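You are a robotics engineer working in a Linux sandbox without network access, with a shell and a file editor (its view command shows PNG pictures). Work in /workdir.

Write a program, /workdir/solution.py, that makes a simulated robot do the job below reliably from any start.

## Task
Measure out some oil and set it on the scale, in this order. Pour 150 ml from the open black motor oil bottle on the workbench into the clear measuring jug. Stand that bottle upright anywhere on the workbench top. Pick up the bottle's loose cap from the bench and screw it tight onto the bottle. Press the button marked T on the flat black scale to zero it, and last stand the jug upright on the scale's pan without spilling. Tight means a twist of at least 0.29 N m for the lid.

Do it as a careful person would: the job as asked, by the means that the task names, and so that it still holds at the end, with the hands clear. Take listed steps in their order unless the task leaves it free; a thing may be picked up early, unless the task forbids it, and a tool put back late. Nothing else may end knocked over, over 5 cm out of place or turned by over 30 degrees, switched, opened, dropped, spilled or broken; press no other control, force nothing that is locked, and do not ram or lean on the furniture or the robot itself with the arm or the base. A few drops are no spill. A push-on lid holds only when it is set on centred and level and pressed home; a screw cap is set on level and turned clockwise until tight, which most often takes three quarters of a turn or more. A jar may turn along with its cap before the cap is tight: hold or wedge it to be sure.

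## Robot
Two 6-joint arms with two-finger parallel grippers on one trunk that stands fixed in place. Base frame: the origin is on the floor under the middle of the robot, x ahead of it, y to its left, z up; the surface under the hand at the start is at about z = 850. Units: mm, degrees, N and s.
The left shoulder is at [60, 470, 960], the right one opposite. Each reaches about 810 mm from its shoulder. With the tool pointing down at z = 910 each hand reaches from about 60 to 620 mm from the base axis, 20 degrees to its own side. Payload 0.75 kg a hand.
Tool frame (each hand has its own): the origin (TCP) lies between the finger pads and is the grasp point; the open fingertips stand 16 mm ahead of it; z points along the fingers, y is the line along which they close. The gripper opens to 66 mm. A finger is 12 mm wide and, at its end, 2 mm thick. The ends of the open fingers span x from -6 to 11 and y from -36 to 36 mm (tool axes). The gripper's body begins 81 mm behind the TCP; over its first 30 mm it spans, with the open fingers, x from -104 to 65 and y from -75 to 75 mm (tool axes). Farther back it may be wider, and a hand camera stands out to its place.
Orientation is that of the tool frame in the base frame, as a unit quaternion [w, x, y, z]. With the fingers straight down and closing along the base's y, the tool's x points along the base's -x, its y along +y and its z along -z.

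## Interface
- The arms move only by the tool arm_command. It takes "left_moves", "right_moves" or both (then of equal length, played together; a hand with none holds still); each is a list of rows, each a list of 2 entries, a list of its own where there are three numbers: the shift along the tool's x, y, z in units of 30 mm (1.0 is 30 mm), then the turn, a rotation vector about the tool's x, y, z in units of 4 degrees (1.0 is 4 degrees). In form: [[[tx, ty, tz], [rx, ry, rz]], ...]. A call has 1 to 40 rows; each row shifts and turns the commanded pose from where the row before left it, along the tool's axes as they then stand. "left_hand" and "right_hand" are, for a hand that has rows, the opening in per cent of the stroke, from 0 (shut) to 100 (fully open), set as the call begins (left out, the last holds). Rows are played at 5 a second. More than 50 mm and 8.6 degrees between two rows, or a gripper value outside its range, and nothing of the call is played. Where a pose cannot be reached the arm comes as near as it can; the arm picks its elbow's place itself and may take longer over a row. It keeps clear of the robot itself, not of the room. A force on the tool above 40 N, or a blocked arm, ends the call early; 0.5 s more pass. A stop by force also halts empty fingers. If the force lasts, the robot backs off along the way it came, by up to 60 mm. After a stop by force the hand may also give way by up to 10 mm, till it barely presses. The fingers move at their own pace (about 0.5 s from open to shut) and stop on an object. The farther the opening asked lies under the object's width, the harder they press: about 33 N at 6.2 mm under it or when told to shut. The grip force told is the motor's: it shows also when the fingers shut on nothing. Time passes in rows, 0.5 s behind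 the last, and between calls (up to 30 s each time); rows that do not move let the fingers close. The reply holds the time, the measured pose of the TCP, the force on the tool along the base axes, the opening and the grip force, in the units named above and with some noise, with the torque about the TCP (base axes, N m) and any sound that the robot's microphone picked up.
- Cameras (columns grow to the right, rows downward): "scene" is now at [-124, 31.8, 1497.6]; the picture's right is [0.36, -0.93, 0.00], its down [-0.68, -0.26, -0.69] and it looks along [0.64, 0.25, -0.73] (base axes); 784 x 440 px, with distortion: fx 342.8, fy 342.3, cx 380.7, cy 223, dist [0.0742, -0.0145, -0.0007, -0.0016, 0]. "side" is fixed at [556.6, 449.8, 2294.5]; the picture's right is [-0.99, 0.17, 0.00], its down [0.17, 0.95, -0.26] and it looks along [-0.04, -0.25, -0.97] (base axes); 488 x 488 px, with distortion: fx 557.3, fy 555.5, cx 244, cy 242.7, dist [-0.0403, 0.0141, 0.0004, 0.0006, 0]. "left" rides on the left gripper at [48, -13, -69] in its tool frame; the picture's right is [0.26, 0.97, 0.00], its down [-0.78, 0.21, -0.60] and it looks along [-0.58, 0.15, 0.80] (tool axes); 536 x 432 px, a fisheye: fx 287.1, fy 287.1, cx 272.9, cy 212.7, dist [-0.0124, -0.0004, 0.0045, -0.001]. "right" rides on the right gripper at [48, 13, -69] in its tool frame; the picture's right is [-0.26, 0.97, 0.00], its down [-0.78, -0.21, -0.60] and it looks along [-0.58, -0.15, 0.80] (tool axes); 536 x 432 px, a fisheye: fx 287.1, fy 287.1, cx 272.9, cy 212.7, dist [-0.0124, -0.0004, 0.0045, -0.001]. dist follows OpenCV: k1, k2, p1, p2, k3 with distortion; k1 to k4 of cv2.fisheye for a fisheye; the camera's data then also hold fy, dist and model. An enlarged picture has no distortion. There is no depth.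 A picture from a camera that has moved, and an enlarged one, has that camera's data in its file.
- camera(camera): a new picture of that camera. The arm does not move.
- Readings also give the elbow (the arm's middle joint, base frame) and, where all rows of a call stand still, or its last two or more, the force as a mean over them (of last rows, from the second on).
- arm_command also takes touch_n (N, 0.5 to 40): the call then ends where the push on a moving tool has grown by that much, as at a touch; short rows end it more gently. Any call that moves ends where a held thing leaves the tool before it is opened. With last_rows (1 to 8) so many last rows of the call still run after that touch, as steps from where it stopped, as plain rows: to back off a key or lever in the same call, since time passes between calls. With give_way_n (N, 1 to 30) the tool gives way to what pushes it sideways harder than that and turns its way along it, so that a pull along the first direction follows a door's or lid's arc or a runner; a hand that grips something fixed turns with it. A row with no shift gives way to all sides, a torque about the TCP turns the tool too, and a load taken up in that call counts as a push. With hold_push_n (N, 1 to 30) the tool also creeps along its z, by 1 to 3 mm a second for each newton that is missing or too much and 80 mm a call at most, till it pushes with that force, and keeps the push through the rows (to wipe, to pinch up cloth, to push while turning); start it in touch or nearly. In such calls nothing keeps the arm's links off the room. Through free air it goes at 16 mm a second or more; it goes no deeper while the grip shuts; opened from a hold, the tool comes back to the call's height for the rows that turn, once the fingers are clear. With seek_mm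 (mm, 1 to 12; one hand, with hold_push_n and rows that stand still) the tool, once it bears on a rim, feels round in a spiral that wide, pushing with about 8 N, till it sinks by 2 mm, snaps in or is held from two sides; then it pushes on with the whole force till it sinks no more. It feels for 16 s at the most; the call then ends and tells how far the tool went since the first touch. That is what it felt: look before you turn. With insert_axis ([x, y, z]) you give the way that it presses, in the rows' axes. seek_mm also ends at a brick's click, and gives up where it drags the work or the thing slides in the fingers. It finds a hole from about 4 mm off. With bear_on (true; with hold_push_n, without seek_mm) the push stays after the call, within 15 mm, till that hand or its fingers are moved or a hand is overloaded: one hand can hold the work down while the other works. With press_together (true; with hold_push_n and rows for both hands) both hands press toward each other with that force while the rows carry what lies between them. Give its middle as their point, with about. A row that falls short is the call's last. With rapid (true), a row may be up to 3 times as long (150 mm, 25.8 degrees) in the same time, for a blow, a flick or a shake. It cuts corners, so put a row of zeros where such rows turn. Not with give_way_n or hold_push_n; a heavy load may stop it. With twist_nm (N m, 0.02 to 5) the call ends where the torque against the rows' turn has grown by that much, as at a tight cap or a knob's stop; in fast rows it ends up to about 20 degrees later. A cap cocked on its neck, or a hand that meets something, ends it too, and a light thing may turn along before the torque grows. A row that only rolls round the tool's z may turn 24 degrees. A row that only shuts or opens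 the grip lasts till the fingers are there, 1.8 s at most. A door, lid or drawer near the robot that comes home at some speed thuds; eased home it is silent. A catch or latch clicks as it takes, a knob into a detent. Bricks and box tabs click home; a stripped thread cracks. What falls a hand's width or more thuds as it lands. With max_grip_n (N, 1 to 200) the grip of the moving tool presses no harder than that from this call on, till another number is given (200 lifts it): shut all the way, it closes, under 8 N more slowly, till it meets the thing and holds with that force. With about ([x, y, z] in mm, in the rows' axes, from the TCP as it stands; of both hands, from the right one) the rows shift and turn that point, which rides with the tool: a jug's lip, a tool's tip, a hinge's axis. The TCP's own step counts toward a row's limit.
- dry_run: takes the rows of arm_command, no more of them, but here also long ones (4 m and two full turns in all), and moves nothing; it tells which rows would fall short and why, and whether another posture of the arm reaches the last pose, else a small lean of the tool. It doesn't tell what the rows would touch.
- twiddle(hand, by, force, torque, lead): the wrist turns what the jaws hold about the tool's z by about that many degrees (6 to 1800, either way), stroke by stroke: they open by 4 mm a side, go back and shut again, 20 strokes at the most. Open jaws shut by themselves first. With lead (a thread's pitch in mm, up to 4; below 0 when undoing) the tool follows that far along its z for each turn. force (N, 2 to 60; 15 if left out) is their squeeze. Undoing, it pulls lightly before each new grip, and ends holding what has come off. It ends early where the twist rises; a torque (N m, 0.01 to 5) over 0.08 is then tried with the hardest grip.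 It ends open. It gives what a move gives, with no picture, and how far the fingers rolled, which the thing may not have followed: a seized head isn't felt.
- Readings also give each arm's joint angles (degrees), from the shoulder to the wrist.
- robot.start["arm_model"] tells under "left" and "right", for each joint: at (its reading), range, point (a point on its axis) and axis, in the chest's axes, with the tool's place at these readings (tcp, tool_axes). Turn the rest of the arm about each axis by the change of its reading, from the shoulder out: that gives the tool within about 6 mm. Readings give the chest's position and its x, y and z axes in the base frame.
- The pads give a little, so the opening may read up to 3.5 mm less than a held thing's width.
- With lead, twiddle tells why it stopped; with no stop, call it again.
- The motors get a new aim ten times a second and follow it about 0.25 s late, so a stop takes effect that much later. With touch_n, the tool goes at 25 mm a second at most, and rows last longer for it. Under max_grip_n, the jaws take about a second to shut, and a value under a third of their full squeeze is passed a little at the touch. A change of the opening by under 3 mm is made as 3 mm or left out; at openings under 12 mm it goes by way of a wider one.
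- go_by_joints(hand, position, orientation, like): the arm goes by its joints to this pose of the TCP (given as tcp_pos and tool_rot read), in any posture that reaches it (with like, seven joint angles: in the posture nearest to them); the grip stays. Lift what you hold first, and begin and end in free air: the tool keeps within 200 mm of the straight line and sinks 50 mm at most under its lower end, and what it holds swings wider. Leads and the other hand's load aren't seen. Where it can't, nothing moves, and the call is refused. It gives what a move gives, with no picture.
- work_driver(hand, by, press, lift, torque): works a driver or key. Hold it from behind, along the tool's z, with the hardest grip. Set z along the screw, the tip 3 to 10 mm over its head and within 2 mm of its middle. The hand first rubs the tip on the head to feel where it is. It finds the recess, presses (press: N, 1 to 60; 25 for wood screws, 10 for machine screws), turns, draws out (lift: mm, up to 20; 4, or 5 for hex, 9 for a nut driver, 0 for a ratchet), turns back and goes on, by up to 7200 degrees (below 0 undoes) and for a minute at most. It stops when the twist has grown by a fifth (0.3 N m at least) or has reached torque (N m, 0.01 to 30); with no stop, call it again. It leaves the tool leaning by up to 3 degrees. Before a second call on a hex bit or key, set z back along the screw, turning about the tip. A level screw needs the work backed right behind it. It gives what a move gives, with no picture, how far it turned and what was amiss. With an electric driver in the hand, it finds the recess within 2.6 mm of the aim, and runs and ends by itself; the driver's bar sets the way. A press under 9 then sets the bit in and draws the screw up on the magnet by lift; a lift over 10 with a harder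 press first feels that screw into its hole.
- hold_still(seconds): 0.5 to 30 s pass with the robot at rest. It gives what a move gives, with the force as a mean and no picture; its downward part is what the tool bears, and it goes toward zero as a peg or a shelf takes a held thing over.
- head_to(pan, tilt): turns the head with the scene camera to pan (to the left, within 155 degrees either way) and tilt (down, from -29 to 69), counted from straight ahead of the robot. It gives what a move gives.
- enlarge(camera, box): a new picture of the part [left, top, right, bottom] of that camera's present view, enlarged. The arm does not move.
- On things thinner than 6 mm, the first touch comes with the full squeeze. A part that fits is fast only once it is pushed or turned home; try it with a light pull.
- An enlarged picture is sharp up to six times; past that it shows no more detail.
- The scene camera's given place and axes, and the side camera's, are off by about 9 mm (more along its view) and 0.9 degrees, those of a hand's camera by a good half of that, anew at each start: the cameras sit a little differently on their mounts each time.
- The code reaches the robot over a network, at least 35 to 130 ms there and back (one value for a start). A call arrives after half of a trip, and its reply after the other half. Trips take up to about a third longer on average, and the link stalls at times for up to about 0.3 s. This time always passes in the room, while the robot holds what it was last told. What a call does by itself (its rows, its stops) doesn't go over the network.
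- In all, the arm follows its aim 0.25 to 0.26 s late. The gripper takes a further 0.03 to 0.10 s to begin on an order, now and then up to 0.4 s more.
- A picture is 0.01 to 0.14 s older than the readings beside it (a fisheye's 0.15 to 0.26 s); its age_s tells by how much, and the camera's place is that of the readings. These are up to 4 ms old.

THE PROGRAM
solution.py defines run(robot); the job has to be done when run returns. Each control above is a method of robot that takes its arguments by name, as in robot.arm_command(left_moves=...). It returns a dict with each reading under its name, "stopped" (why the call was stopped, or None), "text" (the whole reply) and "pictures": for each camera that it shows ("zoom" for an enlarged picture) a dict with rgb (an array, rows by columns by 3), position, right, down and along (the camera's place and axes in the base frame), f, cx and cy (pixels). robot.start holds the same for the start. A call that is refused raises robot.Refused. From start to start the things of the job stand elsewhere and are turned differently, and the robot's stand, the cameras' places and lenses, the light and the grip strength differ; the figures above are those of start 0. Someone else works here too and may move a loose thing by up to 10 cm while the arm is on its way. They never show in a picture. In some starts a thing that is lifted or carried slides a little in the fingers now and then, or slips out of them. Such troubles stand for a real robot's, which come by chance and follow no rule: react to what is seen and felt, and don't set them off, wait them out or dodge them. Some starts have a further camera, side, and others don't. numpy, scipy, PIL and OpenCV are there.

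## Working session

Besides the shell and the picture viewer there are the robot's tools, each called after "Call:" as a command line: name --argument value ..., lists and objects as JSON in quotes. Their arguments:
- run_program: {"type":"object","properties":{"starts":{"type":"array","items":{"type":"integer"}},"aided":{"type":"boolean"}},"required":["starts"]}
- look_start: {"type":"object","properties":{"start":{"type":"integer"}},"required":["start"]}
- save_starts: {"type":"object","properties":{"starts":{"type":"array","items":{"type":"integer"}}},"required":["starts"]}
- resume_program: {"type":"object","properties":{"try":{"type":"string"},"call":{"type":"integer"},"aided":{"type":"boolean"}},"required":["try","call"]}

Start 0 reads:
time_s: 0.0
left_tcp_pos: [270.8, 229.3, 1202.2]
left_tool_rot: [-0.003, 0.0, 1.0, 0.004]
left_contact_force: [-1.2, 0.8, -0.9]
left_moment: [0.01, 0.01, -0.01]
left_opening: 66.0
left_grasp_force: 0.1
left_joint angles: [48.8, -0.3, 0.0, 62.1, -0.1, 118.8, 48.8]
left_elbow: [98.0, 425.9, 1260.1]
right_tcp_pos: [300.5, -470.2, 1158.3]
right_tool_rot: [-0.004, -0.001, 1.0, -0.001]
right_contact_force: [-0.7, 0.2, -0.9]
right_moment: [0.0, -0.07, 0.0]
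right_opening: 66.0
right_grasp_force: 0.1
right_joint angles: [0.0, -19.2, 0.0, 90.8, -0.1, 108.9, -0.2]
right_elbow: [16.9, -470.1, 1262.9]
chest position: [0.1, 0.1, 959.9]
chest axes: [[1.0, 0.0, 0.0], [0.0, 1.0, 0.0], [0.0, 0.0, 1.0]]
head pan, tilt: [20.9, 46.5]
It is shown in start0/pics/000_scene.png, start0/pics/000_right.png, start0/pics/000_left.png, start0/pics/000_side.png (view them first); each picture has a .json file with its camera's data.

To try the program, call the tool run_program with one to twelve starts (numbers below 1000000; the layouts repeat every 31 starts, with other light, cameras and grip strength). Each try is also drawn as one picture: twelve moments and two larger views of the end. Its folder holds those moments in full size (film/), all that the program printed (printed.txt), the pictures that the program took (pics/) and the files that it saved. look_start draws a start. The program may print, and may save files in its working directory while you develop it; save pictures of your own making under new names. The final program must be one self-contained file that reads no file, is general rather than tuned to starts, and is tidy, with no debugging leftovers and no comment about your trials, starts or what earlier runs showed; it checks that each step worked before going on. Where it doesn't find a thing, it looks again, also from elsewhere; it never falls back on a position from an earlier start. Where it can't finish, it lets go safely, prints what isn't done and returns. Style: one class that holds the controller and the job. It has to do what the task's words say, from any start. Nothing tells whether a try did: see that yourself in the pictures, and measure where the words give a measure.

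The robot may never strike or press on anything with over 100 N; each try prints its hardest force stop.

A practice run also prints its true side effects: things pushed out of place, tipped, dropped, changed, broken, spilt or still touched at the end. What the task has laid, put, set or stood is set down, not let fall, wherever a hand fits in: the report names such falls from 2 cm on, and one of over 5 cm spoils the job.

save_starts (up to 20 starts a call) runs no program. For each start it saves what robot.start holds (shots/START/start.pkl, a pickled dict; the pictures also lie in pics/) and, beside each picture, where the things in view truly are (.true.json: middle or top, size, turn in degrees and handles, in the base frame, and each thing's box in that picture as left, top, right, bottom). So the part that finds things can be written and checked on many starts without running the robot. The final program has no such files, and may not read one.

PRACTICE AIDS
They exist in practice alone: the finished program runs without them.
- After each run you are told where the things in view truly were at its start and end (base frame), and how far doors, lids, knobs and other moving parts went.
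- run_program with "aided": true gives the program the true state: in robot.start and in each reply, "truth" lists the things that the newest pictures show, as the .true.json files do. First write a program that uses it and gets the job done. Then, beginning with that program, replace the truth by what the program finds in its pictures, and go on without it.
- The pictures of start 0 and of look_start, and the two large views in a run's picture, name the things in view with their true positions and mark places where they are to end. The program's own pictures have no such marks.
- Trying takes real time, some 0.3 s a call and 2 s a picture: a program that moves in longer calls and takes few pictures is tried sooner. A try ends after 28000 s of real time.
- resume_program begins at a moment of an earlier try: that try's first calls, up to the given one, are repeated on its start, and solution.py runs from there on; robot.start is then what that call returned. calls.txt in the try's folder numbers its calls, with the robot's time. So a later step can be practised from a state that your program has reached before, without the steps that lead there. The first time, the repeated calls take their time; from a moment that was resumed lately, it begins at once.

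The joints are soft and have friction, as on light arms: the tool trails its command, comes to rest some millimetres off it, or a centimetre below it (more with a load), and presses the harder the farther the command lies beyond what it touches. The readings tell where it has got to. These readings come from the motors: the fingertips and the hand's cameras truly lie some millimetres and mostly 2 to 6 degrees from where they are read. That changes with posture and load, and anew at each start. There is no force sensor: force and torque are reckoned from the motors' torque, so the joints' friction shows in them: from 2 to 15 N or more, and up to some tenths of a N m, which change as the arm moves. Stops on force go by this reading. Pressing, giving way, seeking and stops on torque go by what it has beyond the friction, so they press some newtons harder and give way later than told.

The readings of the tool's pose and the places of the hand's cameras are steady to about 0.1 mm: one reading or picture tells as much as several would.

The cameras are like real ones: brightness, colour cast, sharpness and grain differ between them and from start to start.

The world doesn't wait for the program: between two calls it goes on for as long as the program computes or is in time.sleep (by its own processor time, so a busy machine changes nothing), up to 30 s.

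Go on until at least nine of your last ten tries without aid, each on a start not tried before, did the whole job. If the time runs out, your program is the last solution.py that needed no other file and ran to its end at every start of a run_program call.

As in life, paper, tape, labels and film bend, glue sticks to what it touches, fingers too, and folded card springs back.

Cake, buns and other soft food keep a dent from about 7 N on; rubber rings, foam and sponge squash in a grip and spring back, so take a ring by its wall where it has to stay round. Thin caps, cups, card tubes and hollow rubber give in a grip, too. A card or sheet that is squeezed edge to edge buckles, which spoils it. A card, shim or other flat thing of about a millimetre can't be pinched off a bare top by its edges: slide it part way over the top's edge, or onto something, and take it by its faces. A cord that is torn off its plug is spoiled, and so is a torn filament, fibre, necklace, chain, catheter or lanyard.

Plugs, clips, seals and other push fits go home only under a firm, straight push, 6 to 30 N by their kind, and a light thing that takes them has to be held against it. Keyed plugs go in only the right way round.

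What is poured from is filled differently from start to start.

```bash
cd /workdir; ls -laR . | head -50; for f in start0/pics/*.json; do echo $f; cat $f; echo; done; nproc; free -g; python3 -c "import cv2, scipy, numpy, PIL; print(cv2.__version__, scipy.__version__, numpy.__version__, PIL.__version__)"; pip list 2>/dev/null
```

```text
.:
total 16
drwxr-xr-x  4 agent agent 4096 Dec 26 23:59 .
drwxr-xr-x 22 root  root  4096 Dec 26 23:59 ..
drwxr-xr-x  2 agent agent 4096 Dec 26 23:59 pics
drwxr-xr-x  3 agent agent 4096 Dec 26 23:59 start0

./pics:
total 8
drwxr-xr-x 2 agent agent 4096 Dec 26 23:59 .
drwxr-xr-x 4 agent agent 4096 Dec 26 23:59 ..

./start0:
total 12
drwxr-xr-x 3 agent agent 4096 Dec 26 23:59 .
drwxr-xr-x 4 agent agent 4096 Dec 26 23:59 ..
drwxr-xr-x 2 agent agent 4096 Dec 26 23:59 pics

./start0/pics:
total 1504
drwxr-xr-x 2 agent agent   4096 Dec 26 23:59 .
drwxr-xr-x 3 agent agent   4096 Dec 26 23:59 ..
-rw-r--r-- 1 agent agent    272 Jan  1  1970 000_left.json
-rw-r--r-- 1 agent agent 315332 Jan  1  1970 000_left.png
-rw-r--r-- 1 agent agent    276 Jan  1  1970 000_right.json
-rw-r--r-- 1 agent agent 318419 Jan  1  1970 000_right.png
-rw-r--r-- 1 agent agent    274 Jan  1  1970 000_scene.json
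-rw-r--r-- 1 agent agent 517698 Jan  1  1970 000_scene.png
-rw-r--r-- 1 agent agent    271 Jan  1  1970 000_side.json
-rw-r--r-- 1 agent agent 358127 Jan  1  1970 000_side.png
start0/pics/000_left.json
{"position": [222.8, 215.4, 1272.2], "right": [-0.2544, 0.967, 0.0093], "down": [0.7799, 0.1994, 0.5934], "along": [0.5719, 0.1582, -0.8049], "f": 287.1, "cx": 272.9, "cy": 212.7, "fy": 287.1, "dist": [-0.0124, -0.0004, 0.0045, -0.001], "model": "fisheye", "age_s": 0.186}
start0/pics/000_right.json
{"position": [254.3, -457.5, 1228.3], "right": [0.2551, 0.9669, -0.0042], "down": [0.7805, -0.2033, 0.5911], "along": [0.5707, -0.1541, -0.8066], "f": 287.1, "cx": 272.9, "cy": 212.7, "fy": 287.1, "dist": [-0.0124, -0.0004, 0.0045, -0.001], "model": "fisheye", "age_s": 0.178}
start0/pics/000_scene.json
{"position": [-124.0, 31.8, 1497.6], "right": [0.3574, -0.934, 0.0], "down": [-0.678, -0.2594, -0.6878], "along": [0.6424, 0.2458, -0.7259], "f": 342.8, "cx": 380.7, "cy": 223.0, "fy": 342.3, "dist": [0.0742, -0.0145, -0.0007, -0.0016, 0], "model": "radial", "age_s": 0.039}
start0/pics/000_side.json
{"position": [556.6, 449.8, 2294.5], "right": [-0.9853, 0.1709, 0.0], "down": [0.1652, 0.9521, -0.2573], "along": [-0.044, -0.2535, -0.9663], "f": 557.3, "cx": 244.0, "cy": 242.7, "fy": 555.5, "dist": [-0.0403, 0.0141, 0.0004, 0.0006, 0], "model": "radial", "age_s": 0.1}
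2
               total        used        free      shared  buff/cache   available
Mem:               3           0           3           0           0           3
Swap:              0           0           0
4.12.0 1.16.1 2.3.5 12.3.0
```

View /workdir/start0/pics/000_scene.png

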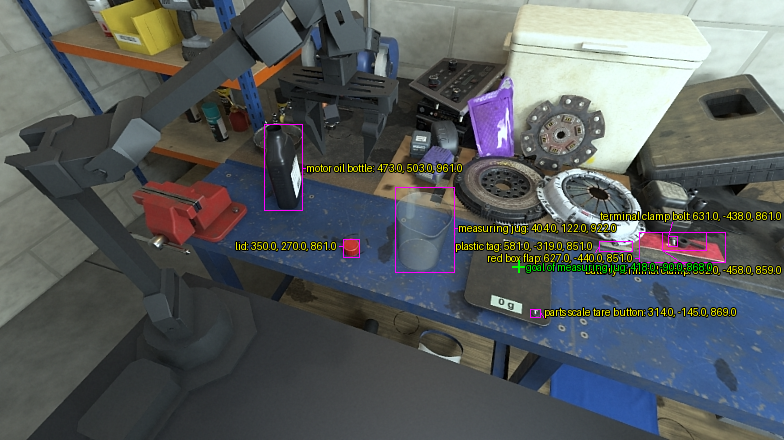

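View /workdir/start0/pics/000_right.png

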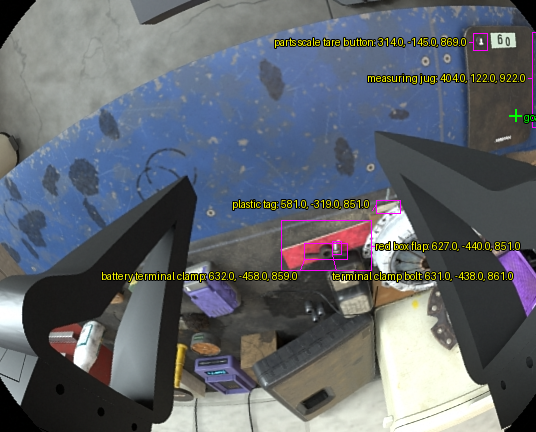

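View /workdir/start0/pics/000_left.png

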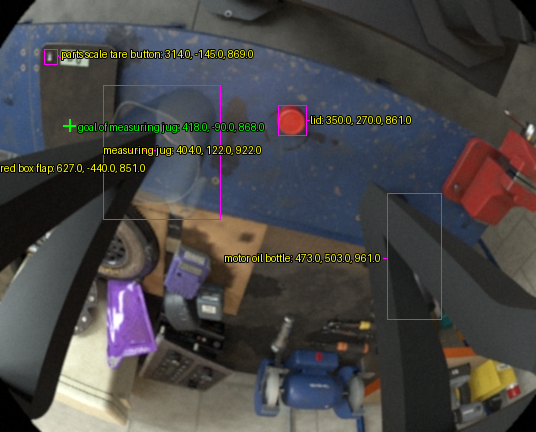

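View /workdir/start0/pics/000_side.png

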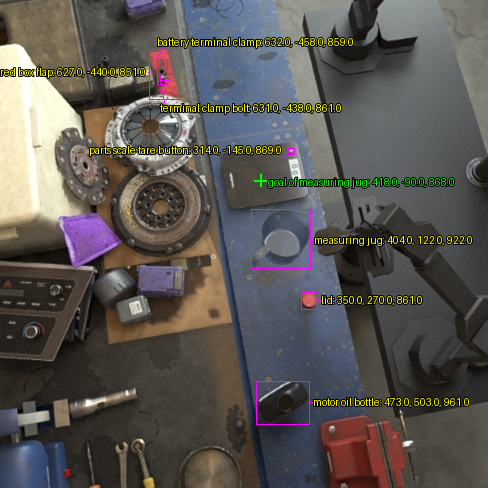

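Call:
save_starts --starts '[0,1,2,3,4,5,6,7,8,9,10,11,12,13,14,15]'

```text
shots/0: start.pkl, pics/000_scene.true.json, pics/000_right.true.json, pics/000_left.true.json, pics/000_side.true.json
shots/1: start.pkl, pics/000_scene.true.json, pics/000_right.true.json, pics/000_left.true.json, pics/000_side.true.json
shots/2: start.pkl, pics/000_scene.true.json, pics/000_right.true.json, pics/000_left.true.json, pics/000_side.true.json
shots/3: start.pkl, pics/000_scene.true.json, pics/000_right.true.json, pics/000_left.true.json, pics/000_side.true.json
shots/4: start.pkl, pics/000_scene.true.json, pics/000_right.true.json, pics/000_left.true.json, pics/000_side.true.json
shots/5: start.pkl, pics/000_scene.true.json, pics/000_right.true.json, pics/000_left.true.json, pics/000_side.true.json
shots/6: start.pkl, pics/000_scene.true.json, pics/000_right.true.json, pics/000_left.true.json, pics/000_side.true.json
shots/7: start.pkl, pics/000_scene.true.json, pics/000_right.true.json, pics/000_left.true.json, pics/000_side.true.json
shots/8: start.pkl, pics/000_scene.true.json, pics/000_right.true.json, pics/000_left.true.json, pics/000_side.true.json
shots/9: start.pkl, pics/000_scene.true.json, pics/000_right.true.json, pics/000_left.true.json, pics/000_side.true.json
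shots/10: start.pkl, pics/000_scene.true.json, pics/000_right.true.json, pics/000_left.true.json, pics/000_side.true.json
shots/11: start.pkl, pics/000_scene.true.json, pics/000_right.true.json, pics/000_left.true.json, pics/000_side.true.json
shots/12: start.pkl, pics/000_scene.true.json, pics/000_right.true.json, pics/000_left.true.json, pics/000_side.true.json
shots/13: start.pkl, pics/000_scene.true.json, pics/000_right.true.json, pics/000_left.true.json, pics/000_side.true.json
shots/14: start.pkl, pics/000_scene.true.json, pics/000_right.true.json, pics/000_left.true.json, pics/000_side.true.json
shots/15: start.pkl, pics/000_scene.true.json, pics/000_right.true.json, pics/000_left.true.json, pics/000_side.true.json
```

Call:
save_starts --starts '[16,17,18,19,20,21,22,23,24,25,26,27,28,29,30]'

```text
shots/16: start.pkl, pics/000_scene.true.json, pics/000_right.true.json, pics/000_left.true.json, pics/000_side.true.json
shots/17: start.pkl, pics/000_scene.true.json, pics/000_right.true.json, pics/000_left.true.json, pics/000_side.true.json
shots/18: start.pkl, pics/000_scene.true.json, pics/000_right.true.json, pics/000_left.true.json, pics/000_side.true.json
shots/19: start.pkl, pics/000_scene.true.json, pics/000_right.true.json, pics/000_left.true.json, pics/000_side.true.json
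shots/20: start.pkl, pics/000_scene.true.json, pics/000_right.true.json, pics/000_left.true.json, pics/000_side.true.json
shots/21: start.pkl, pics/000_scene.true.json, pics/000_right.true.json, pics/000_left.true.json, pics/000_side.true.json
shots/22: start.pkl, pics/000_scene.true.json, pics/000_right.true.json, pics/000_left.true.json, pics/000_side.true.json
shots/23: start.pkl, pics/000_scene.true.json, pics/000_right.true.json, pics/000_left.true.json, pics/000_side.true.json
shots/24: start.pkl, pics/000_scene.true.json, pics/000_right.true.json, pics/000_left.true.json, pics/000_side.true.json
shots/25: start.pkl, pics/000_scene.true.json, pics/000_right.true.json, pics/000_left.true.json, pics/000_side.true.json
shots/26: start.pkl, pics/000_scene.true.json, pics/000_right.true.json, pics/000_left.true.json, pics/000_side.true.json
shots/27: start.pkl, pics/000_scene.true.json, pics/000_right.true.json, pics/000_left.true.json, pics/000_side.true.json
shots/28: start.pkl, pics/000_scene.true.json, pics/000_right.true.json, pics/000_left.true.json, pics/000_side.true.json
shots/29: start.pkl, pics/000_scene.true.json, pics/000_right.true.json, pics/000_left.true.json, pics/000_side.true.json
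shots/30: start.pkl, pics/000_scene.true.json, pics/000_right.true.json, pics/000_left.true.json, pics/000_side.true.json
```

```bash
cd /workdir; ls shots/0 shots/0/pics; cat shots/0/pics/000_scene.true.json; echo; python3 -c "
import pickle, numpy as np
s=pickle.load(open('shots/0/start.pkl','rb'))
for k,v in s.items():
    if k=='pictures':
        for c,p in v.items():
            print(c,{a:(b.shape if hasattr(b,'shape') else b) for a,b in p.items()})
    else: print(k,repr(v))
"
```

```text
shots/0:
pics
start.pkl

shots/0/pics:
000_left.json
000_left.png
000_left.true.json
000_right.json
000_right.png
000_right.true.json
000_scene.json
000_scene.png
000_scene.true.json
000_side.json
000_side.png
000_side.true.json
{"time_s": 0.0, "things": [{"name": "motor oil bottle", "centre": [473.0, 503.0, 961.0], "size": [117.0, 58.0, 223.0], "yaw": -159.0, "tilt": 0, "foot_top_z": [850.0, 1073.0], "box": [264, 124, 302, 210]}, {"name": "measuring jug", "centre": [404.0, 122.0, 922.0], "size": [173.0, 120.0, 145.0], "yaw": 29.0, "tilt": 0, "foot_top_z": [850.0, 995.0], "handles": [[474.0, 161.0, 930.0]], "box": [395, 187, 454, 272]}, {"name": "parts scale tare button", "centre": [314.0, -145.0, 869.0], "handles": [[314.0, -145.0, 871.0]], "moves": "slides", "axis": [0.0, 0.0, -1.0], "now": -0.0, "shut_open": [0.0, 2.0], "box": [530, 309, 540, 317]}, {"name": "parts scale pan", "top": [418.0, -90.0, 868.0], "size": [146.0, 140.0], "yaw": -90.0}, {"name": "lid", "centre": [350.0, 270.0, 861.0], "size": [40.0, 40.0, 22.0], "yaw": -90.0, "tilt": 0, "foot_top_z": [850.0, 872.0], "box": [343, 239, 359, 257]}, {"name": "plastic tag", "centre": [581.0, -319.0, 851.0], "size": [68.0, 21.0, 1.0], "yaw": -90.0, "tilt": 0, "foot_top_z": [850.0, 851.0], "box": [599, 241, 632, 251]}, {"name":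 "terminal clamp bolt", "centre": [631.0, -438.0, 861.0], "moves": "turns", "axis": [0.99, -0.14, 0.0], "pivot": [626.0, -437.0, 861.0], "now": -0.0, "shut_open": [0.0, 720.0], "box": [668, 236, 677, 246]}, {"name": "battery terminal clamp", "centre": [632.0, -458.0, 859.0], "size": [80.0, 26.0, 13.0], "yaw": -98.0, "tilt": 0, "foot_top_z": [853.0, 866.0], "box": [662, 232, 706, 250]}, {"name": "red box flap", "centre": [627.0, -440.0, 851.0], "size": [191.0, 67.0, 3.0], "yaw": -90.0, "tilt": 0, "foot_top_z": [850.0, 853.0], "box": [639, 232, 725, 262]}]}
stopped None
text 'time_s: 0.0\nleft_tcp_pos: [270.8, 229.3, 1202.2]\nleft_tool_rot: [-0.003, 0.0, 1.0, 0.004]\nleft_contact_force: [-1.2, 0.8, -0.9]\nleft_moment: [0.01, 0.01, -0.01]\nleft_opening: 66.0\nleft_grasp_force: 0.1\nleft_joint angles: [48.8, -0.3, 0.0, 62.1, -0.1, 118.8, 48.8]\nleft_elbow: [98.0, 425.9, 1260.1]\nright_tcp_pos: [300.5, -470.2, 1158.3]\nright_tool_rot: [-0.004, -0.001, 1.0, -0.001]\nright_contact_force: [-0.7, 0.2, -0.9]\nright_moment: [0.0, -0.07, 0.0]\nright_opening: 66.0\nright_grasp_force: 0.1\nright_joint angles: [0.0, -19.2, 0.0, 90.8, -0.1, 108.9, -0.2]\nright_elbow: [16.9, -470.1, 1262.9]\nchest position: [0.1, 0.1, 959.9]\nchest axes: [[1.0, 0.0, 0.0], [0.0, 1.0, 0.0], [0.0, 0.0, 1.0]]\nhead pan, tilt: [20.9, 46.5]'
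time_s 0.0
left_tcp_pos [270.8, 229.3, 1202.2]
left_tool_rot [-0.003, 0.0, 1.0, 0.004]
left_contact_force [-1.2, 0.8, -0.9]
left_moment [0.01, 0.01, -0.01]
left_opening 66.0
left_grasp_force 0.1
left_joint angles [48.8, -0.3, 0.0, 62.1, -0.1, 118.8, 48.8]
left_elbow [98.0, 425.9, 1260.1]
right_tcp_pos [300.5, -470.2, 1158.3]
right_tool_rot [-0.004, -0.001, 1.0, -0.001]
right_contact_force [-0.7, 0.2, -0.9]
right_moment [0.0, -0.07, 0.0]
right_opening 66.0
right_grasp_force 0.1
right_joint angles [0.0, -19.2, 0.0, 90.8, -0.1, 108.9, -0.2]
right_elbow [16.9, -470.1, 1262.9]
chest position [0.1, 0.1, 959.9]
chest axes [[1.0, 0.0, 0.0], [0.0, 1.0, 0.0], [0.0, 0.0, 1.0]]
head pan, tilt [20.9, 46.5]
scene {'position': (3,), 'right': (3,), 'down': (3,), 'along': (3,), 'f': 342.8, 'cx': 380.7, 'cy': 223.0, 'fy': 342.3, 'dist': (5,), 'model': 'radial', 'age_s': 0.039, 'rgb': (440, 784, 3)}
right {'position': (3,), 'right': (3,), 'down': (3,), 'along': (3,), 'f': 287.1, 'cx': 272.9, 'cy': 212.7, 'fy': 287.1, 'dist': (4,), 'model': 'fisheye', 'age_s': 0.178, 'rgb': (432, 536, 3)}
left {'position': (3,), 'right': (3,), 'down': (3,), 'along': (3,), 'f': 287.1, 'cx': 272.9, 'cy': 212.7, 'fy': 287.1, 'dist': (4,), 'model': 'fisheye', 'age_s': 0.186, 'rgb': (432, 536, 3)}
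side {'position': (3,), 'right': (3,), 'down': (3,), 'along': (3,), 'f': 557.3, 'cx': 244.0, 'cy': 242.7, 'fy': 555.5, 'dist': (5,), 'model': 'radial', 'age_s': 0.1, 'rgb': (488, 488, 3)}
arm_model {'left': {'at': [48.85, -0.33, 0.0, 62.15, -0.07, 118.79, 48.75], 'range': [[-175.0, 175.0], [-104.0, 70.0], [0.0, 0.0], [2.0, 178.0], [-175.0, 175.0], [-105.0, 126.0], [-175.0, 175.0]], 'point': [[60.0, 470.0, -48.0], [60.0, 470.0, 0.0], [60.0, 470.0, 0.0], [98.0, 426.5, 300.3], [214.1, 293.7, 394.8], [272.1, 227.4, 442.0], [271.4, 228.3, 337.3]], 'axis': [[0.0, 0.0, -1.0], [0.753, 0.6581, 0.0], [0.0, 0.0, 0.0], [0.753, 0.6581, 0.0], [-0.58, 0.6637, -0.4723], [0.7526, 0.6585, 0.0011], [0.0062, -0.0087, 0.9999]], 'slides': [False, False, False, False, False, False, False], 'tcp': [270.9, 229.1, 242.3], 'tool_axes': [[-1.0, 0.0002, 0.0054], [0.0003, 1.0, 0.0087], [-0.0054, 0.0087, -0.9999]]}, 'right': {'at': [0.01, -19.23, 0.0, 90.76, -0.08, 108.9, -0.2], 'range': [[-175.0, 175.0], [-104.0, 70.0], [0.0, 0.0], [2.0, 178.0], [-175.0, 175.0], [-105.0, 126.0], [-175.0, 175.0]], 'point': [[60.0, -470.0, -48.1], [60.0, -470.0, 0.0], [60.0, -470.0, 0.0], [17.4, -470.0, 302.9], [207.1, -470.0, 366.2], [302.0, -470.0, 397.9], [301.2, -470.1, 293.2]], 'axis': [[0.0, 0.0, 1.0], [-0.0002, 1.0, 0.0], [0.0, 0.0, 0.0], [-0.0002, 1.0, 0.0], [0.9485, 0.0002, 0.3168], [0.0003, 1.0, -0.0013], [-0.0076, -0.0013, -1.0]], 'slides': [False, False, False, False, False, False, False], 'tcp': [300.5, -470.2, 198.2], 'tool_axes': [[-1.0, -0.0023, 0.0068], [-0.0023, 1.0, -0.0013], [-0.0068, -0.0013, -1.0]]}}
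```

```bash
cd /workdir; mkdir -p dev view; cat > dev/summ.py <<'E'
import pickle, json, numpy as np, os
for s in range(31):
    st=pickle.load(open(f'shots/{s}/start.pkl','rb'))
    th={}
    for c in ['scene','left','right','side']:
        f=f'shots/{s}/pics/000_{c}.true.json'
        if os.path.exists(f):
            for t in json.load(open(f))['things']:
                th.setdefault(t['name'],t)
    def d(n):
        t=th.get(n)
        if not t: return '-'
        return f"{[int(v) for v in t.get('centre',t.get('top'))]} {[int(v) for v in t.get('size',[])]} {t.get('yaw')}"
    print(s,'side' in st['pictures'], st['head pan, tilt'], st['left_tcp_pos'], st['right_tcp_pos'], st['chest position'],st['scene']['position'] if 'scene' in st else st['pictures']['scene']['position'])
    for n in ['motor oil bottle','measuring jug','lid','parts scale pan','parts scale tare button']:
        print('    ',n,d(n), th.get(n,{}).get('handles',''))
    print('     others',[n for n in th if n not in ['motor oil bottle','measuring jug','lid','parts scale pan','parts scale tare button']])
E
python3 dev/summ.py
```

```text
0 True [20.9, 46.5] [270.8, 229.3, 1202.2] [300.5, -470.2, 1158.3] [0.1, 0.1, 959.9] [-124.    31.8 1497.6]
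     motor oil bottle [473, 503, 961] [117, 58, 223] -159.0 
     measuring jug [404, 122, 922] [173, 120, 145] 29.0 [[474.0, 161.0, 930.0]]
     lid [350, 270, 861] [40, 40, 22] -90.0 
     parts scale pan [418, -90, 868] [146, 140] -90.0 
     parts scale tare button [314, -145, 869] [] None [[314.0, -145.0, 871.0]]
     others ['plastic tag', 'terminal clamp bolt', 'battery terminal clamp', 'red box flap']
1 True [14.7, 49.5] [268.2, 321.9, 1202.9] [300.6, -470.2, 1158.2] [-0.0, 0.0, 960.1] [-124.    21.8 1493.1]
     motor oil bottle [354, 557, 961] [117, 58, 223] 116.0 
     measuring jug [341, 149, 922] [173, 120, 145] -15.0 [[419.0, 128.0, 930.0]]
     lid [300, 320, 861] [40, 40, 22] -90.0 
     parts scale pan [368, -40, 868] [146, 140] -90.0 
     parts scale tare button [264, -95, 869] [] None [[264.0, -95.0, 871.0]]
     others ['workbench top', 'spare purple pack release button', 'battery terminal clamp', 'terminal clamp bolt', 'red box flap', 'round cream release button', 'plastic tag', 'spare purple pack']
2 True [6.4, 45.4] [290.9, 301.6, 1203.3] [300.4, -469.9, 1158.4] [0.1, -0.0, 960.0] [-117.6   10.1 1499.4]
     motor oil bottle [444, 449, 961] [117, 58, 223] -121.0 
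     measuring jug [386, 110, 922] [173, 120, 145] 81.0 [[399.0, 190.0, 930.0]]
     lid [350, 270, 861] [40, 40, 22] -90.0 
     parts scale pan [418, -90, 868] [146, 140] -90.0 
     parts scale tare button [314, -145, 869] [] None [[314.0, -145.0, 871.0]]
     others ['workbench top', 'plastic tag', 'terminal clamp bolt', 'battery terminal clamp', 'red box flap']
3 True [17.6, 42.2] [284.5, 306.7, 1202.8] [300.4, -470.2, 1158.3] [0.0, -0.1, 959.9] [-118.4   28.2 1504.5]
     motor oil bottle [447, 528, 961] [117, 58, 223] -9.0 
     measuring jug [385, 191, 922] [173, 120, 145] -153.0 [[313.0, 155.0, 930.0]]
     lid [300, 320, 861] [40, 40, 22] -90.0 
     parts scale pan [368, -40, 868] [146, 140] -90.0 
     parts scale tare button [264, -95, 869] [] None [[264.0, -95.0, 871.0]]
     others ['spare purple pack release button', 'battery terminal clamp', 'terminal clamp bolt', 'red box flap', 'round cream release button', 'plastic tag', 'small washer']
4 True [5.7, 41.7] [299.6, 292.7, 1202.7] [300.7, -470.2, 1158.2] [0.3, 0.1, 960.1] [-114.1    9.2 1505.3]
     motor oil bottle [389, 433, 961] [117, 58, 223] 93.0 
     measuring jug [463, 177, 922] [173, 120, 145] -76.0 [[482.0, 99.0, 930.0]]
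     lid [350, 270, 861] [40, 40, 22] -90.0 
     parts scale pan [418, -90, 868] [146, 140] -90.0 
     parts scale tare button [314, -145, 869] [] None [[314.0, -145.0, 871.0]]
     others ['plastic tag', 'terminal clamp bolt', 'battery terminal clamp', 'red box flap']
5 True [13.2, 38.3] [286.7, 305.0, 1203.0] [300.2, -469.6, 1158.3] [0.1, -0.0, 960.1] [-109.3   22.9 1507.8]
     motor oil bottle [497, 470, 961] [117, 58, 223] 161.0 
     measuring jug [466, 172, 922] [173, 120, 145] -1.0 [[546.0, 171.0, 930.0]]
     lid [350, 270, 861] [40, 40, 22] -90.0 
     parts scale pan [418, -90, 868] [146, 140] -90.0 
     parts scale tare button [314, -145, 869] [] None [[314.0, -145.0, 871.0]]
     others ['plastic tag', 'terminal clamp bolt', 'battery terminal clamp', 'red box flap']
6 True [12.9, 45.1] [270.4, 228.1, 1202.6] [300.4, -470.3, 1158.8] [-0.0, 0.2, 960.0] [-119.    20.2 1499.8]
     motor oil bottle [448, 374, 961] [117, 58, 223] 164.0 
     measuring jug [392, 139, 922] [173, 120, 145] -3.0 [[472.0, 135.0, 930.0]]
     lid [350, 270, 861] [40, 40, 22] -90.0 
     parts scale pan [418, -90, 868] [146, 140] -90.0 
     parts scale tare button [314, -145, 869] [] None [[314.0, -145.0, 871.0]]
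     others ['plastic tag', 'terminal clamp bolt', 'battery terminal clamp', 'red box flap']
7 True [22.2, 42.6] [277.7, 221.2, 1202.7] [300.5, -469.5, 1158.4] [-0.0, -0.0, 959.9] [-121.3   35.  1503.9]
     motor oil bottle [503, 384, 961] [117, 58, 223] 96.0 
     measuring jug [406, 109, 922] [173, 120, 145] 159.0 [[331.0, 139.0, 930.0]]
     lid [350, 270, 861] [40, 40, 22] -90.0 
     parts scale pan [418, -90, 868] [146, 140] -90.0 
     parts scale tare button [314, -145, 869] [] None [[314.0, -145.0, 871.0]]
     others ['workbench top', 'plastic tag', 'terminal clamp bolt', 'battery terminal clamp', 'red box flap']
8 True [6.6, 44.8] [249.2, 149.6, 1202.4] [300.3, -469.5, 1158.4] [-0.1, -0.0, 960.0] [-117.    10.4 1500.3]
     motor oil bottle [434, 376, 961] [117, 58, 223] -31.0 
     measuring jug [416, 63, 922] [173, 120, 145] 126.0 [[369.0, 127.0, 930.0]]
     lid [350, 220, 861] [40, 40, 22] -90.0 
     parts scale pan [418, -140, 868] [146, 140] -90.0 
     parts scale tare button [314, -195, 869] [] None [[314.0, -195.0, 871.0]]
     others ['plastic tag', 'terminal clamp bolt', 'battery terminal clamp', 'red box flap']
9 True [5.8, 40.9] [293.5, 198.4, 1202.2] [300.6, -469.8, 1158.1] [0.0, 0.0, 960.0] [-113.4    9.5 1506.6]
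     motor oil bottle [462, 385, 961] [117, 58, 223] 115.0 
     measuring jug [374, 104, 922] [173, 120, 145] -169.0 [[295.0, 89.0, 930.0]]
     lid [350, 270, 861] [40, 40, 22] -90.0 
     parts scale pan [418, -90, 868] [146, 140] -90.0 
     parts scale tare button [314, -145, 869] [] None [[314.0, -145.0, 871.0]]
     others ['workbench top', 'plastic tag', 'terminal clamp bolt', 'battery terminal clamp', 'red box flap']
10 True [26.8, 45.4] [268.1, 231.9, 1202.4] [300.7, -469.8, 1158.6] [0.1, -0.1, 959.9] [-126.7   40.6 1499.4]
     motor oil bottle [433, 515, 961] [117, 58, 223] 65.0 
     measuring jug [385, 94, 922] [173, 120, 145] 171.0 [[305.0, 106.0, 930.0]]
     lid [350, 270, 861] [40, 40, 22] -90.0 
     parts scale pan [418, -90, 868] [146, 140] -90.0 
     parts scale tare button [314, -145, 869] [] None [[314.0, -145.0, 871.0]]
     others ['plastic tag', 'terminal clamp bolt', 'battery terminal clamp', 'red box flap']
11 True [14.2, 47.9] [281.2, 310.7, 1203.0] [300.5, -469.6, 1158.1] [-0.1, -0.2, 959.9] [-122.2   21.5 1495.6]
     motor oil bottle [400, 443, 961] [117, 58, 223] 82.0 
     measuring jug [346, 121, 922] [173, 120, 145] -12.0 [[425.0, 104.0, 930.0]]
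     lid [350, 270, 861] [40, 40, 22] -90.0 
     parts scale pan [418, -90, 868] [146, 140] -90.0 
     parts scale tare button [314, -145, 869] [] None [[314.0, -145.0, 871.0]]
     others ['plastic tag', 'terminal clamp bolt', 'battery terminal clamp', 'red box flap', 'vice jaw']
12 True [21.7, 41.1] [271.9, 227.4, 1202.5] [300.2, -469.8, 1158.5] [0.0, -0.2, 960.0] [-119.7   34.7 1506.3]
     motor oil bottle [385, 417, 961] [117, 58, 223] 69.0 
     measuring jug [373, 125, 922] [173, 120, 145] -143.0 [[309.0, 77.0, 930.0]]
     lid [350, 270, 861] [40, 40, 22] -90.0 
     parts scale pan [418, -90, 868] [146, 140] -90.0 
     parts scale tare button [314, -145, 869] [] None [[314.0, -145.0, 871.0]]
     others ['plastic tag', 'terminal clamp bolt', 'battery terminal clamp', 'red box flap']
13 True [24.5, 51.8] [262.4, 326.2, 1203.1] [300.5, -469.9, 1158.4] [0.0, -0.2, 959.8] [-131.3   34.5 1489.6]
     motor oil bottle [437, 499, 961] [117, 58, 223] 116.0 
     measuring jug [366, 196, 922] [173, 120, 145] 5.0 [[446.0, 204.0, 930.0]]
     lid [300, 320, 861] [40, 40, 22] -90.0 
     parts scale pan [368, -40, 868] [146, 140] -90.0 
     parts scale tare button [264, -95, 869] [] None [[264.0, -95.0, 871.0]]
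     others ['spare purple pack release button', 'battery terminal clamp', 'terminal clamp bolt', 'red box flap', 'round cream release button', 'plastic tag', 'spare purple pack']
14 True [3.5, 45.4] [282.5, 214.3, 1202.6] [300.1, -470.5, 1158.7] [-0.0, -0.0, 959.9] [-116.7    5.5 1498.8]
     motor oil bottle [454, 325, 961] [117, 58, 223] -142.0 
     measuring jug [393, 124, 922] [173, 120, 145] -114.0 [[360.0, 50.0, 930.0]]
     lid [350, 270, 861] [40, 40, 22] -90.0 
     parts scale pan [418, -90, 868] [146, 140] -90.0 
     parts scale tare button [314, -145, 869] [] None [[314.0, -145.0, 871.0]]
     others ['plastic tag', 'terminal clamp bolt', 'battery terminal clamp', 'red box flap']
15 True [3.1, 50.2] [270.4, 229.0, 1202.2] [300.4, -469.8, 1158.4] [0.1, -0.0, 959.9] [-122.1    4.6 1492.1]
     motor oil bottle [438, 382, 961] [117, 58, 223] -97.0 
     measuring jug [393, 148, 922] [173, 120, 145] -23.0 [[467.0, 118.0, 930.0]]
     lid [350, 270, 861] [40, 40, 22] -90.0 
     parts scale pan [418, -90, 868] [146, 140] -90.0 
     parts scale tare button [314, -145, 869] [] None [[314.0, -145.0, 871.0]]
     others ['plastic tag', 'terminal clamp bolt', 'battery terminal clamp']
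16 True [26.9, 45.7] [252.8, 333.8, 1203.3] [300.5, -470.2, 1158.6] [0.2, 0.1, 959.9] [-127.    40.6 1498.9]
     motor oil bottle [410, 492, 961] [117, 58, 223] -141.0 
     measuring jug [322, 157, 922] [173, 120, 145] 155.0 [[249.0, 192.0, 930.0]]
     lid [300, 320, 861] [40, 40, 22] -90.0 
     parts scale pan [368, -40, 868] [146, 140] -90.0 
     parts scale tare button [264, -95, 869] [] None [[264.0, -95.0, 871.0]]
     others ['spare purple pack release button', 'battery terminal clamp', 'terminal clamp bolt', 'red box flap', 'round cream release button', 'plastic tag']
17 True [6.1, 47.2] [257.1, 135.2, 1201.5] [300.4, -470.1, 1157.9] [0.1, 0.0, 960.2] [-119.4    9.3 1496.5]
     motor oil bottle [391, 330, 961] [117, 58, 223] 139.0 
     measuring jug [380, -24, 922] [173, 120, 145] 165.0 [[302.0, -4.0, 930.0]]
     lid [400, 120, 861] [40, 40, 22] -90.0 
     parts scale pan [468, -240, 868] [146, 140] -90.0 
     parts scale tare button [364, -295, 869] [] None [[364.0, -295.0, 871.0]]
     others ['parts scale']
18 True [4.3, 45.1] [289.5, 204.7, 1202.7] [300.4, -470.0, 1158.2] [0.1, 0.2, 960.1] [-117.     6.9 1499.8]
     motor oil bottle [473, 304, 961] [117, 58, 223] 29.0 
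     measuring jug [364, 68, 922] [173, 120, 145] -160.0 [[289.0, 40.0, 930.0]]
     lid [350, 220, 861] [40, 40, 22] -90.0 
     parts scale pan [418, -140, 868] [146, 140] -90.0 
     parts scale tare button [314, -195, 869] [] None [[314.0, -195.0, 871.0]]
     others ['workbench top', 'plastic tag', 'terminal clamp bolt', 'battery terminal clamp', 'red box flap']
19 True [13.2, 52.0] [300.3, 470.2, 1158.1] [300.3, -470.3, 1158.3] [-0.1, 0.0, 960.0] [-126.3   19.  1489.3]
     motor oil bottle [445, 293, 961] [117, 58, 223] -165.0 
     measuring jug [440, -67, 922] [173, 120, 145] 177.0 [[360.0, -63.0, 930.0]]
     lid - 
     parts scale pan [518, -290, 868] [146, 140] -90.0 
     parts scale tare button [414, -345, 869] [] None [[414.0, -345.0, 871.0]]
     others ['vice jaw', 'vice screw bar', 'parts scale']
20 True [0.5, 37.2] [300.4, 469.9, 1158.0] [300.5, -470.0, 1158.1] [0.0, 0.1, 959.9] [-1.1000e+02  8.0000e-01  1.5127e+03]
     motor oil bottle [425, 255, 961] [117, 58, 223] 127.0 
     measuring jug [439, -72, 922] [173, 120, 145] -6.0 [[518.0, -80.0, 930.0]]
     lid - 
     parts scale pan [518, -290, 868] [146, 140] -90.0 
     parts scale tare button [414, -345, 869] [] None [[414.0, -345.0, 871.0]]
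     others ['vice jaw', 'vice screw bar', 'parts scale']
21 True [17.8, 50.7] [298.4, 293.6, 1203.2] [300.6, -470.3, 1158.3] [0.1, -0.1, 959.9] [-126.6   25.8 1491.3]
     motor oil bottle [431, 470, 961] [117, 58, 223] -113.0 
     measuring jug [313, 164, 922] [173, 120, 145] -13.0 [[391.0, 145.0, 930.0]]
     lid [300, 320, 861] [40, 40, 22] -90.0 
     parts scale pan [368, -40, 868] [146, 140] -90.0 
     parts scale tare button [264, -95, 869] [] None [[264.0, -95.0, 871.0]]
     others ['spare purple pack release button', 'battery terminal clamp', 'terminal clamp bolt', 'red box flap', 'round cream release button', 'plastic tag', 'small washer']
22 True [4.1, 45.0] [276.6, 222.0, 1202.2] [300.6, -469.5, 1158.1] [-0.0, 0.1, 959.9] [-116.8    6.4 1500. ]
     motor oil bottle [485, 337, 961] [117, 58, 223] -137.0 
     measuring jug [333, 105, 922] [173, 120, 145] 0.0 [[413.0, 105.0, 930.0]]
     lid [350, 270, 861] [40, 40, 22] -90.0 
     parts scale pan [418, -90, 868] [146, 140] -90.0 
     parts scale tare button [314, -145, 869] [] None [[314.0, -145.0, 871.0]]
     others ['plastic tag', 'terminal clamp bolt', 'battery terminal clamp', 'red box flap']
23 True [3.8, 40.4] [274.6, 225.2, 1202.6] [300.4, -470.3, 1158.3] [0.0, -0.1, 960.0] [-112.8    6.2 1507.3]
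     motor oil bottle [465, 349, 961] [117, 58, 223] 136.0 
     measuring jug [459, 16, 922] [173, 120, 145] 65.0 [[493.0, 89.0, 930.0]]
     lid [450, 170, 861] [40, 40, 22] -90.0 
     parts scale pan [518, -190, 868] [146, 140] -90.0 
     parts scale tare button [414, -245, 869] [] None [[414.0, -245.0, 871.0]]
     others ['workbench top']
24 True [21.6, 47.8] [310.8, 281.5, 1202.6] [300.2, -469.5, 1158.3] [-0.0, 0.0, 960.0] [-121.4   34.  1490.5]
     motor oil bottle [454, 451, 961] [117, 58, 223] -70.0 
     measuring jug [338, 67, 922] [173, 120, 145] -142.0 [[275.0, 17.0, 930.0]]
     lid [350, 220, 861] [40, 40, 22] -90.0 
     parts scale pan [418, -140, 868] [146, 140] -90.0 
     parts scale tare button [314, -195, 869] [] None [[314.0, -195.0, 871.0]]
     others ['plastic tag', 'vice jaw', 'terminal clamp bolt', 'battery terminal clamp', 'red box flap']
25 True [16.9, 43.4] [242.6, 340.6, 1203.7] [300.4, -470.0, 1158.0] [-0.1, -0.1, 959.9] [-119.1   26.7 1502.5]
     motor oil bottle [441, 539, 961] [117, 58, 223] -35.0 
     measuring jug [313, 206, 922] [173, 120, 145] 169.0 [[234.0, 221.0, 930.0]]
     lid [300, 320, 861] [40, 40, 22] -90.0 
     parts scale pan [368, -40, 868] [146, 140] -90.0 
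     parts scale tare button [264, -95, 869] [] None [[264.0, -95.0, 871.0]]
     others ['workbench top', 'spare purple pack release button', 'battery terminal clamp', 'terminal clamp bolt', 'red box flap', 'round cream release button', 'plastic tag']
26 True [16.5, 50.4] [290.7, 202.6, 1202.9] [300.5, -469.6, 1158.7] [-0.2, 0.1, 960.0] [-125.6   24.1 1491.8]
     motor oil bottle [461, 410, 961] [117, 58, 223] -52.0 
     measuring jug [457, 62, 922] [173, 120, 145] -105.0 [[436.0, -16.0, 930.0]]
     lid [350, 220, 861] [40, 40, 22] -90.0 
     parts scale pan [418, -140, 868] [146, 140] -90.0 
     parts scale tare button [314, -195, 869] [] None [[314.0, -195.0, 871.0]]
     others ['workbench top', 'plastic tag', 'terminal clamp bolt', 'battery terminal clamp', 'red box flap']
27 True [16.7, 50.8] [306.1, 285.0, 1203.3] [300.7, -470.1, 1158.5] [0.1, -0.0, 959.9] [-126.3   24.3 1491.1]
     motor oil bottle [468, 497, 961] [117, 58, 223] 46.0 
     measuring jug [325, 128, 922] [173, 120, 145] -70.0 [[353.0, 53.0, 930.0]]
     lid [350, 270, 861] [40, 40, 22] -90.0 
     parts scale pan [418, -90, 868] [146, 140] -90.0 
     parts scale tare button [314, -145, 869] [] None [[314.0, -145.0, 871.0]]
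     others ['plastic tag', 'terminal clamp bolt', 'battery terminal clamp', 'red box flap']
28 True [14.4, 35.7] [300.5, 470.2, 1157.9] [300.6, -469.8, 1158.2] [0.1, 0.0, 960.0] [-112.1   24.4 1515.3]
     motor oil bottle [436, 271, 961] [117, 58, 223] 127.0 
     measuring jug [426, -25, 922] [173, 120, 145] -178.0 [[346.0, -28.0, 930.0]]
     lid - 
     parts scale pan [518, -290, 868] [146, 140] -90.0 
     parts scale tare button [414, -345, 869] [] None [[414.0, -345.0, 871.0]]
     others ['workbench top', 'vice jaw', 'vice screw bar', 'parts scale']
29 True [7.5, 53.0] [280.7, 216.9, 1202.7] [300.4, -469.9, 1158.5] [0.0, 0.1, 960.1] [-125.8   10.6 1488. ]
     motor oil bottle [392, 395, 961] [117, 58, 223] 159.0 
     measuring jug [401, 133, 922] [173, 120, 145] -48.0 [[454.0, 73.0, 930.0]]
     lid [350, 270, 861] [40, 40, 22] -90.0 
     parts scale pan [418, -90, 868] [146, 140] -90.0 
     parts scale tare button [314, -145, 869] [] None [[314.0, -145.0, 871.0]]
     others ['plastic tag', 'terminal clamp bolt', 'battery terminal clamp', 'red box flap']
30 True [0.5, 53.8] [249.3, 149.3, 1202.8] [300.5, -470.3, 1158.1] [-0.0, -0.1, 960.1] [-1.2610e+02  8.0000e-01  1.4869e+03]
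     motor oil bottle [432, 358, 961] [117, 58, 223] -47.0 
     measuring jug [456, 3, 922] [173, 120, 145] 29.0 [[526.0, 41.0, 930.0]]
     lid [450, 170, 861] [40, 40, 22] -90.0 
     parts scale pan [518, -190, 868] [146, 140] -90.0 
     parts scale tare button [414, -245, 869] [] None [[414.0, -245.0, 871.0]]
     others []
```

```bash
cd /workdir; cat > dev/mont.py <<'E'
import sys, cv2, numpy as np
def mont(files, cols, out, scale=1.0):
    ims=[cv2.imread(f) for f in files]
    h=max(i.shape[0] for i in ims); w=max(i.shape[1] for i in ims)
    rows=(len(ims)+cols-1)//cols
    M=np.zeros((rows*h,cols*w,3),np.uint8)
    for k,(i,f) in enumerate(zip(ims,files)):
        i=i.copy()
        cv2.putText(i,'/'.join(f.split('/')[-3:]).replace('/pics',''),(4,14),0,0.45,(0,255,255),1)
        M[(k//cols)*h:(k//cols)*h+i.shape[0],(k%cols)*w:(k%cols)*w+i.shape[1]]=i
    if scale!=1: M=cv2.resize(M,None,fx=scale,fy=scale,interpolation=cv2.INTER_AREA if scale<1 else cv2.INTER_CUBIC)
    cv2.imwrite(out,M)
if __name__=='__main__':
    mont(sys.argv[4:],int(sys.argv[2]),sys.argv[1],float(sys.argv[3]))
E
python3 dev/mont.py view/a.png 2 1 shots/{1,3,17,19,23,28}/pics/000_scene.png; python3 dev/mont.py view/b.png 3 1 shots/{1,3,17,19,23,28}/pics/000_side.png
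```

```text
(no output)
```

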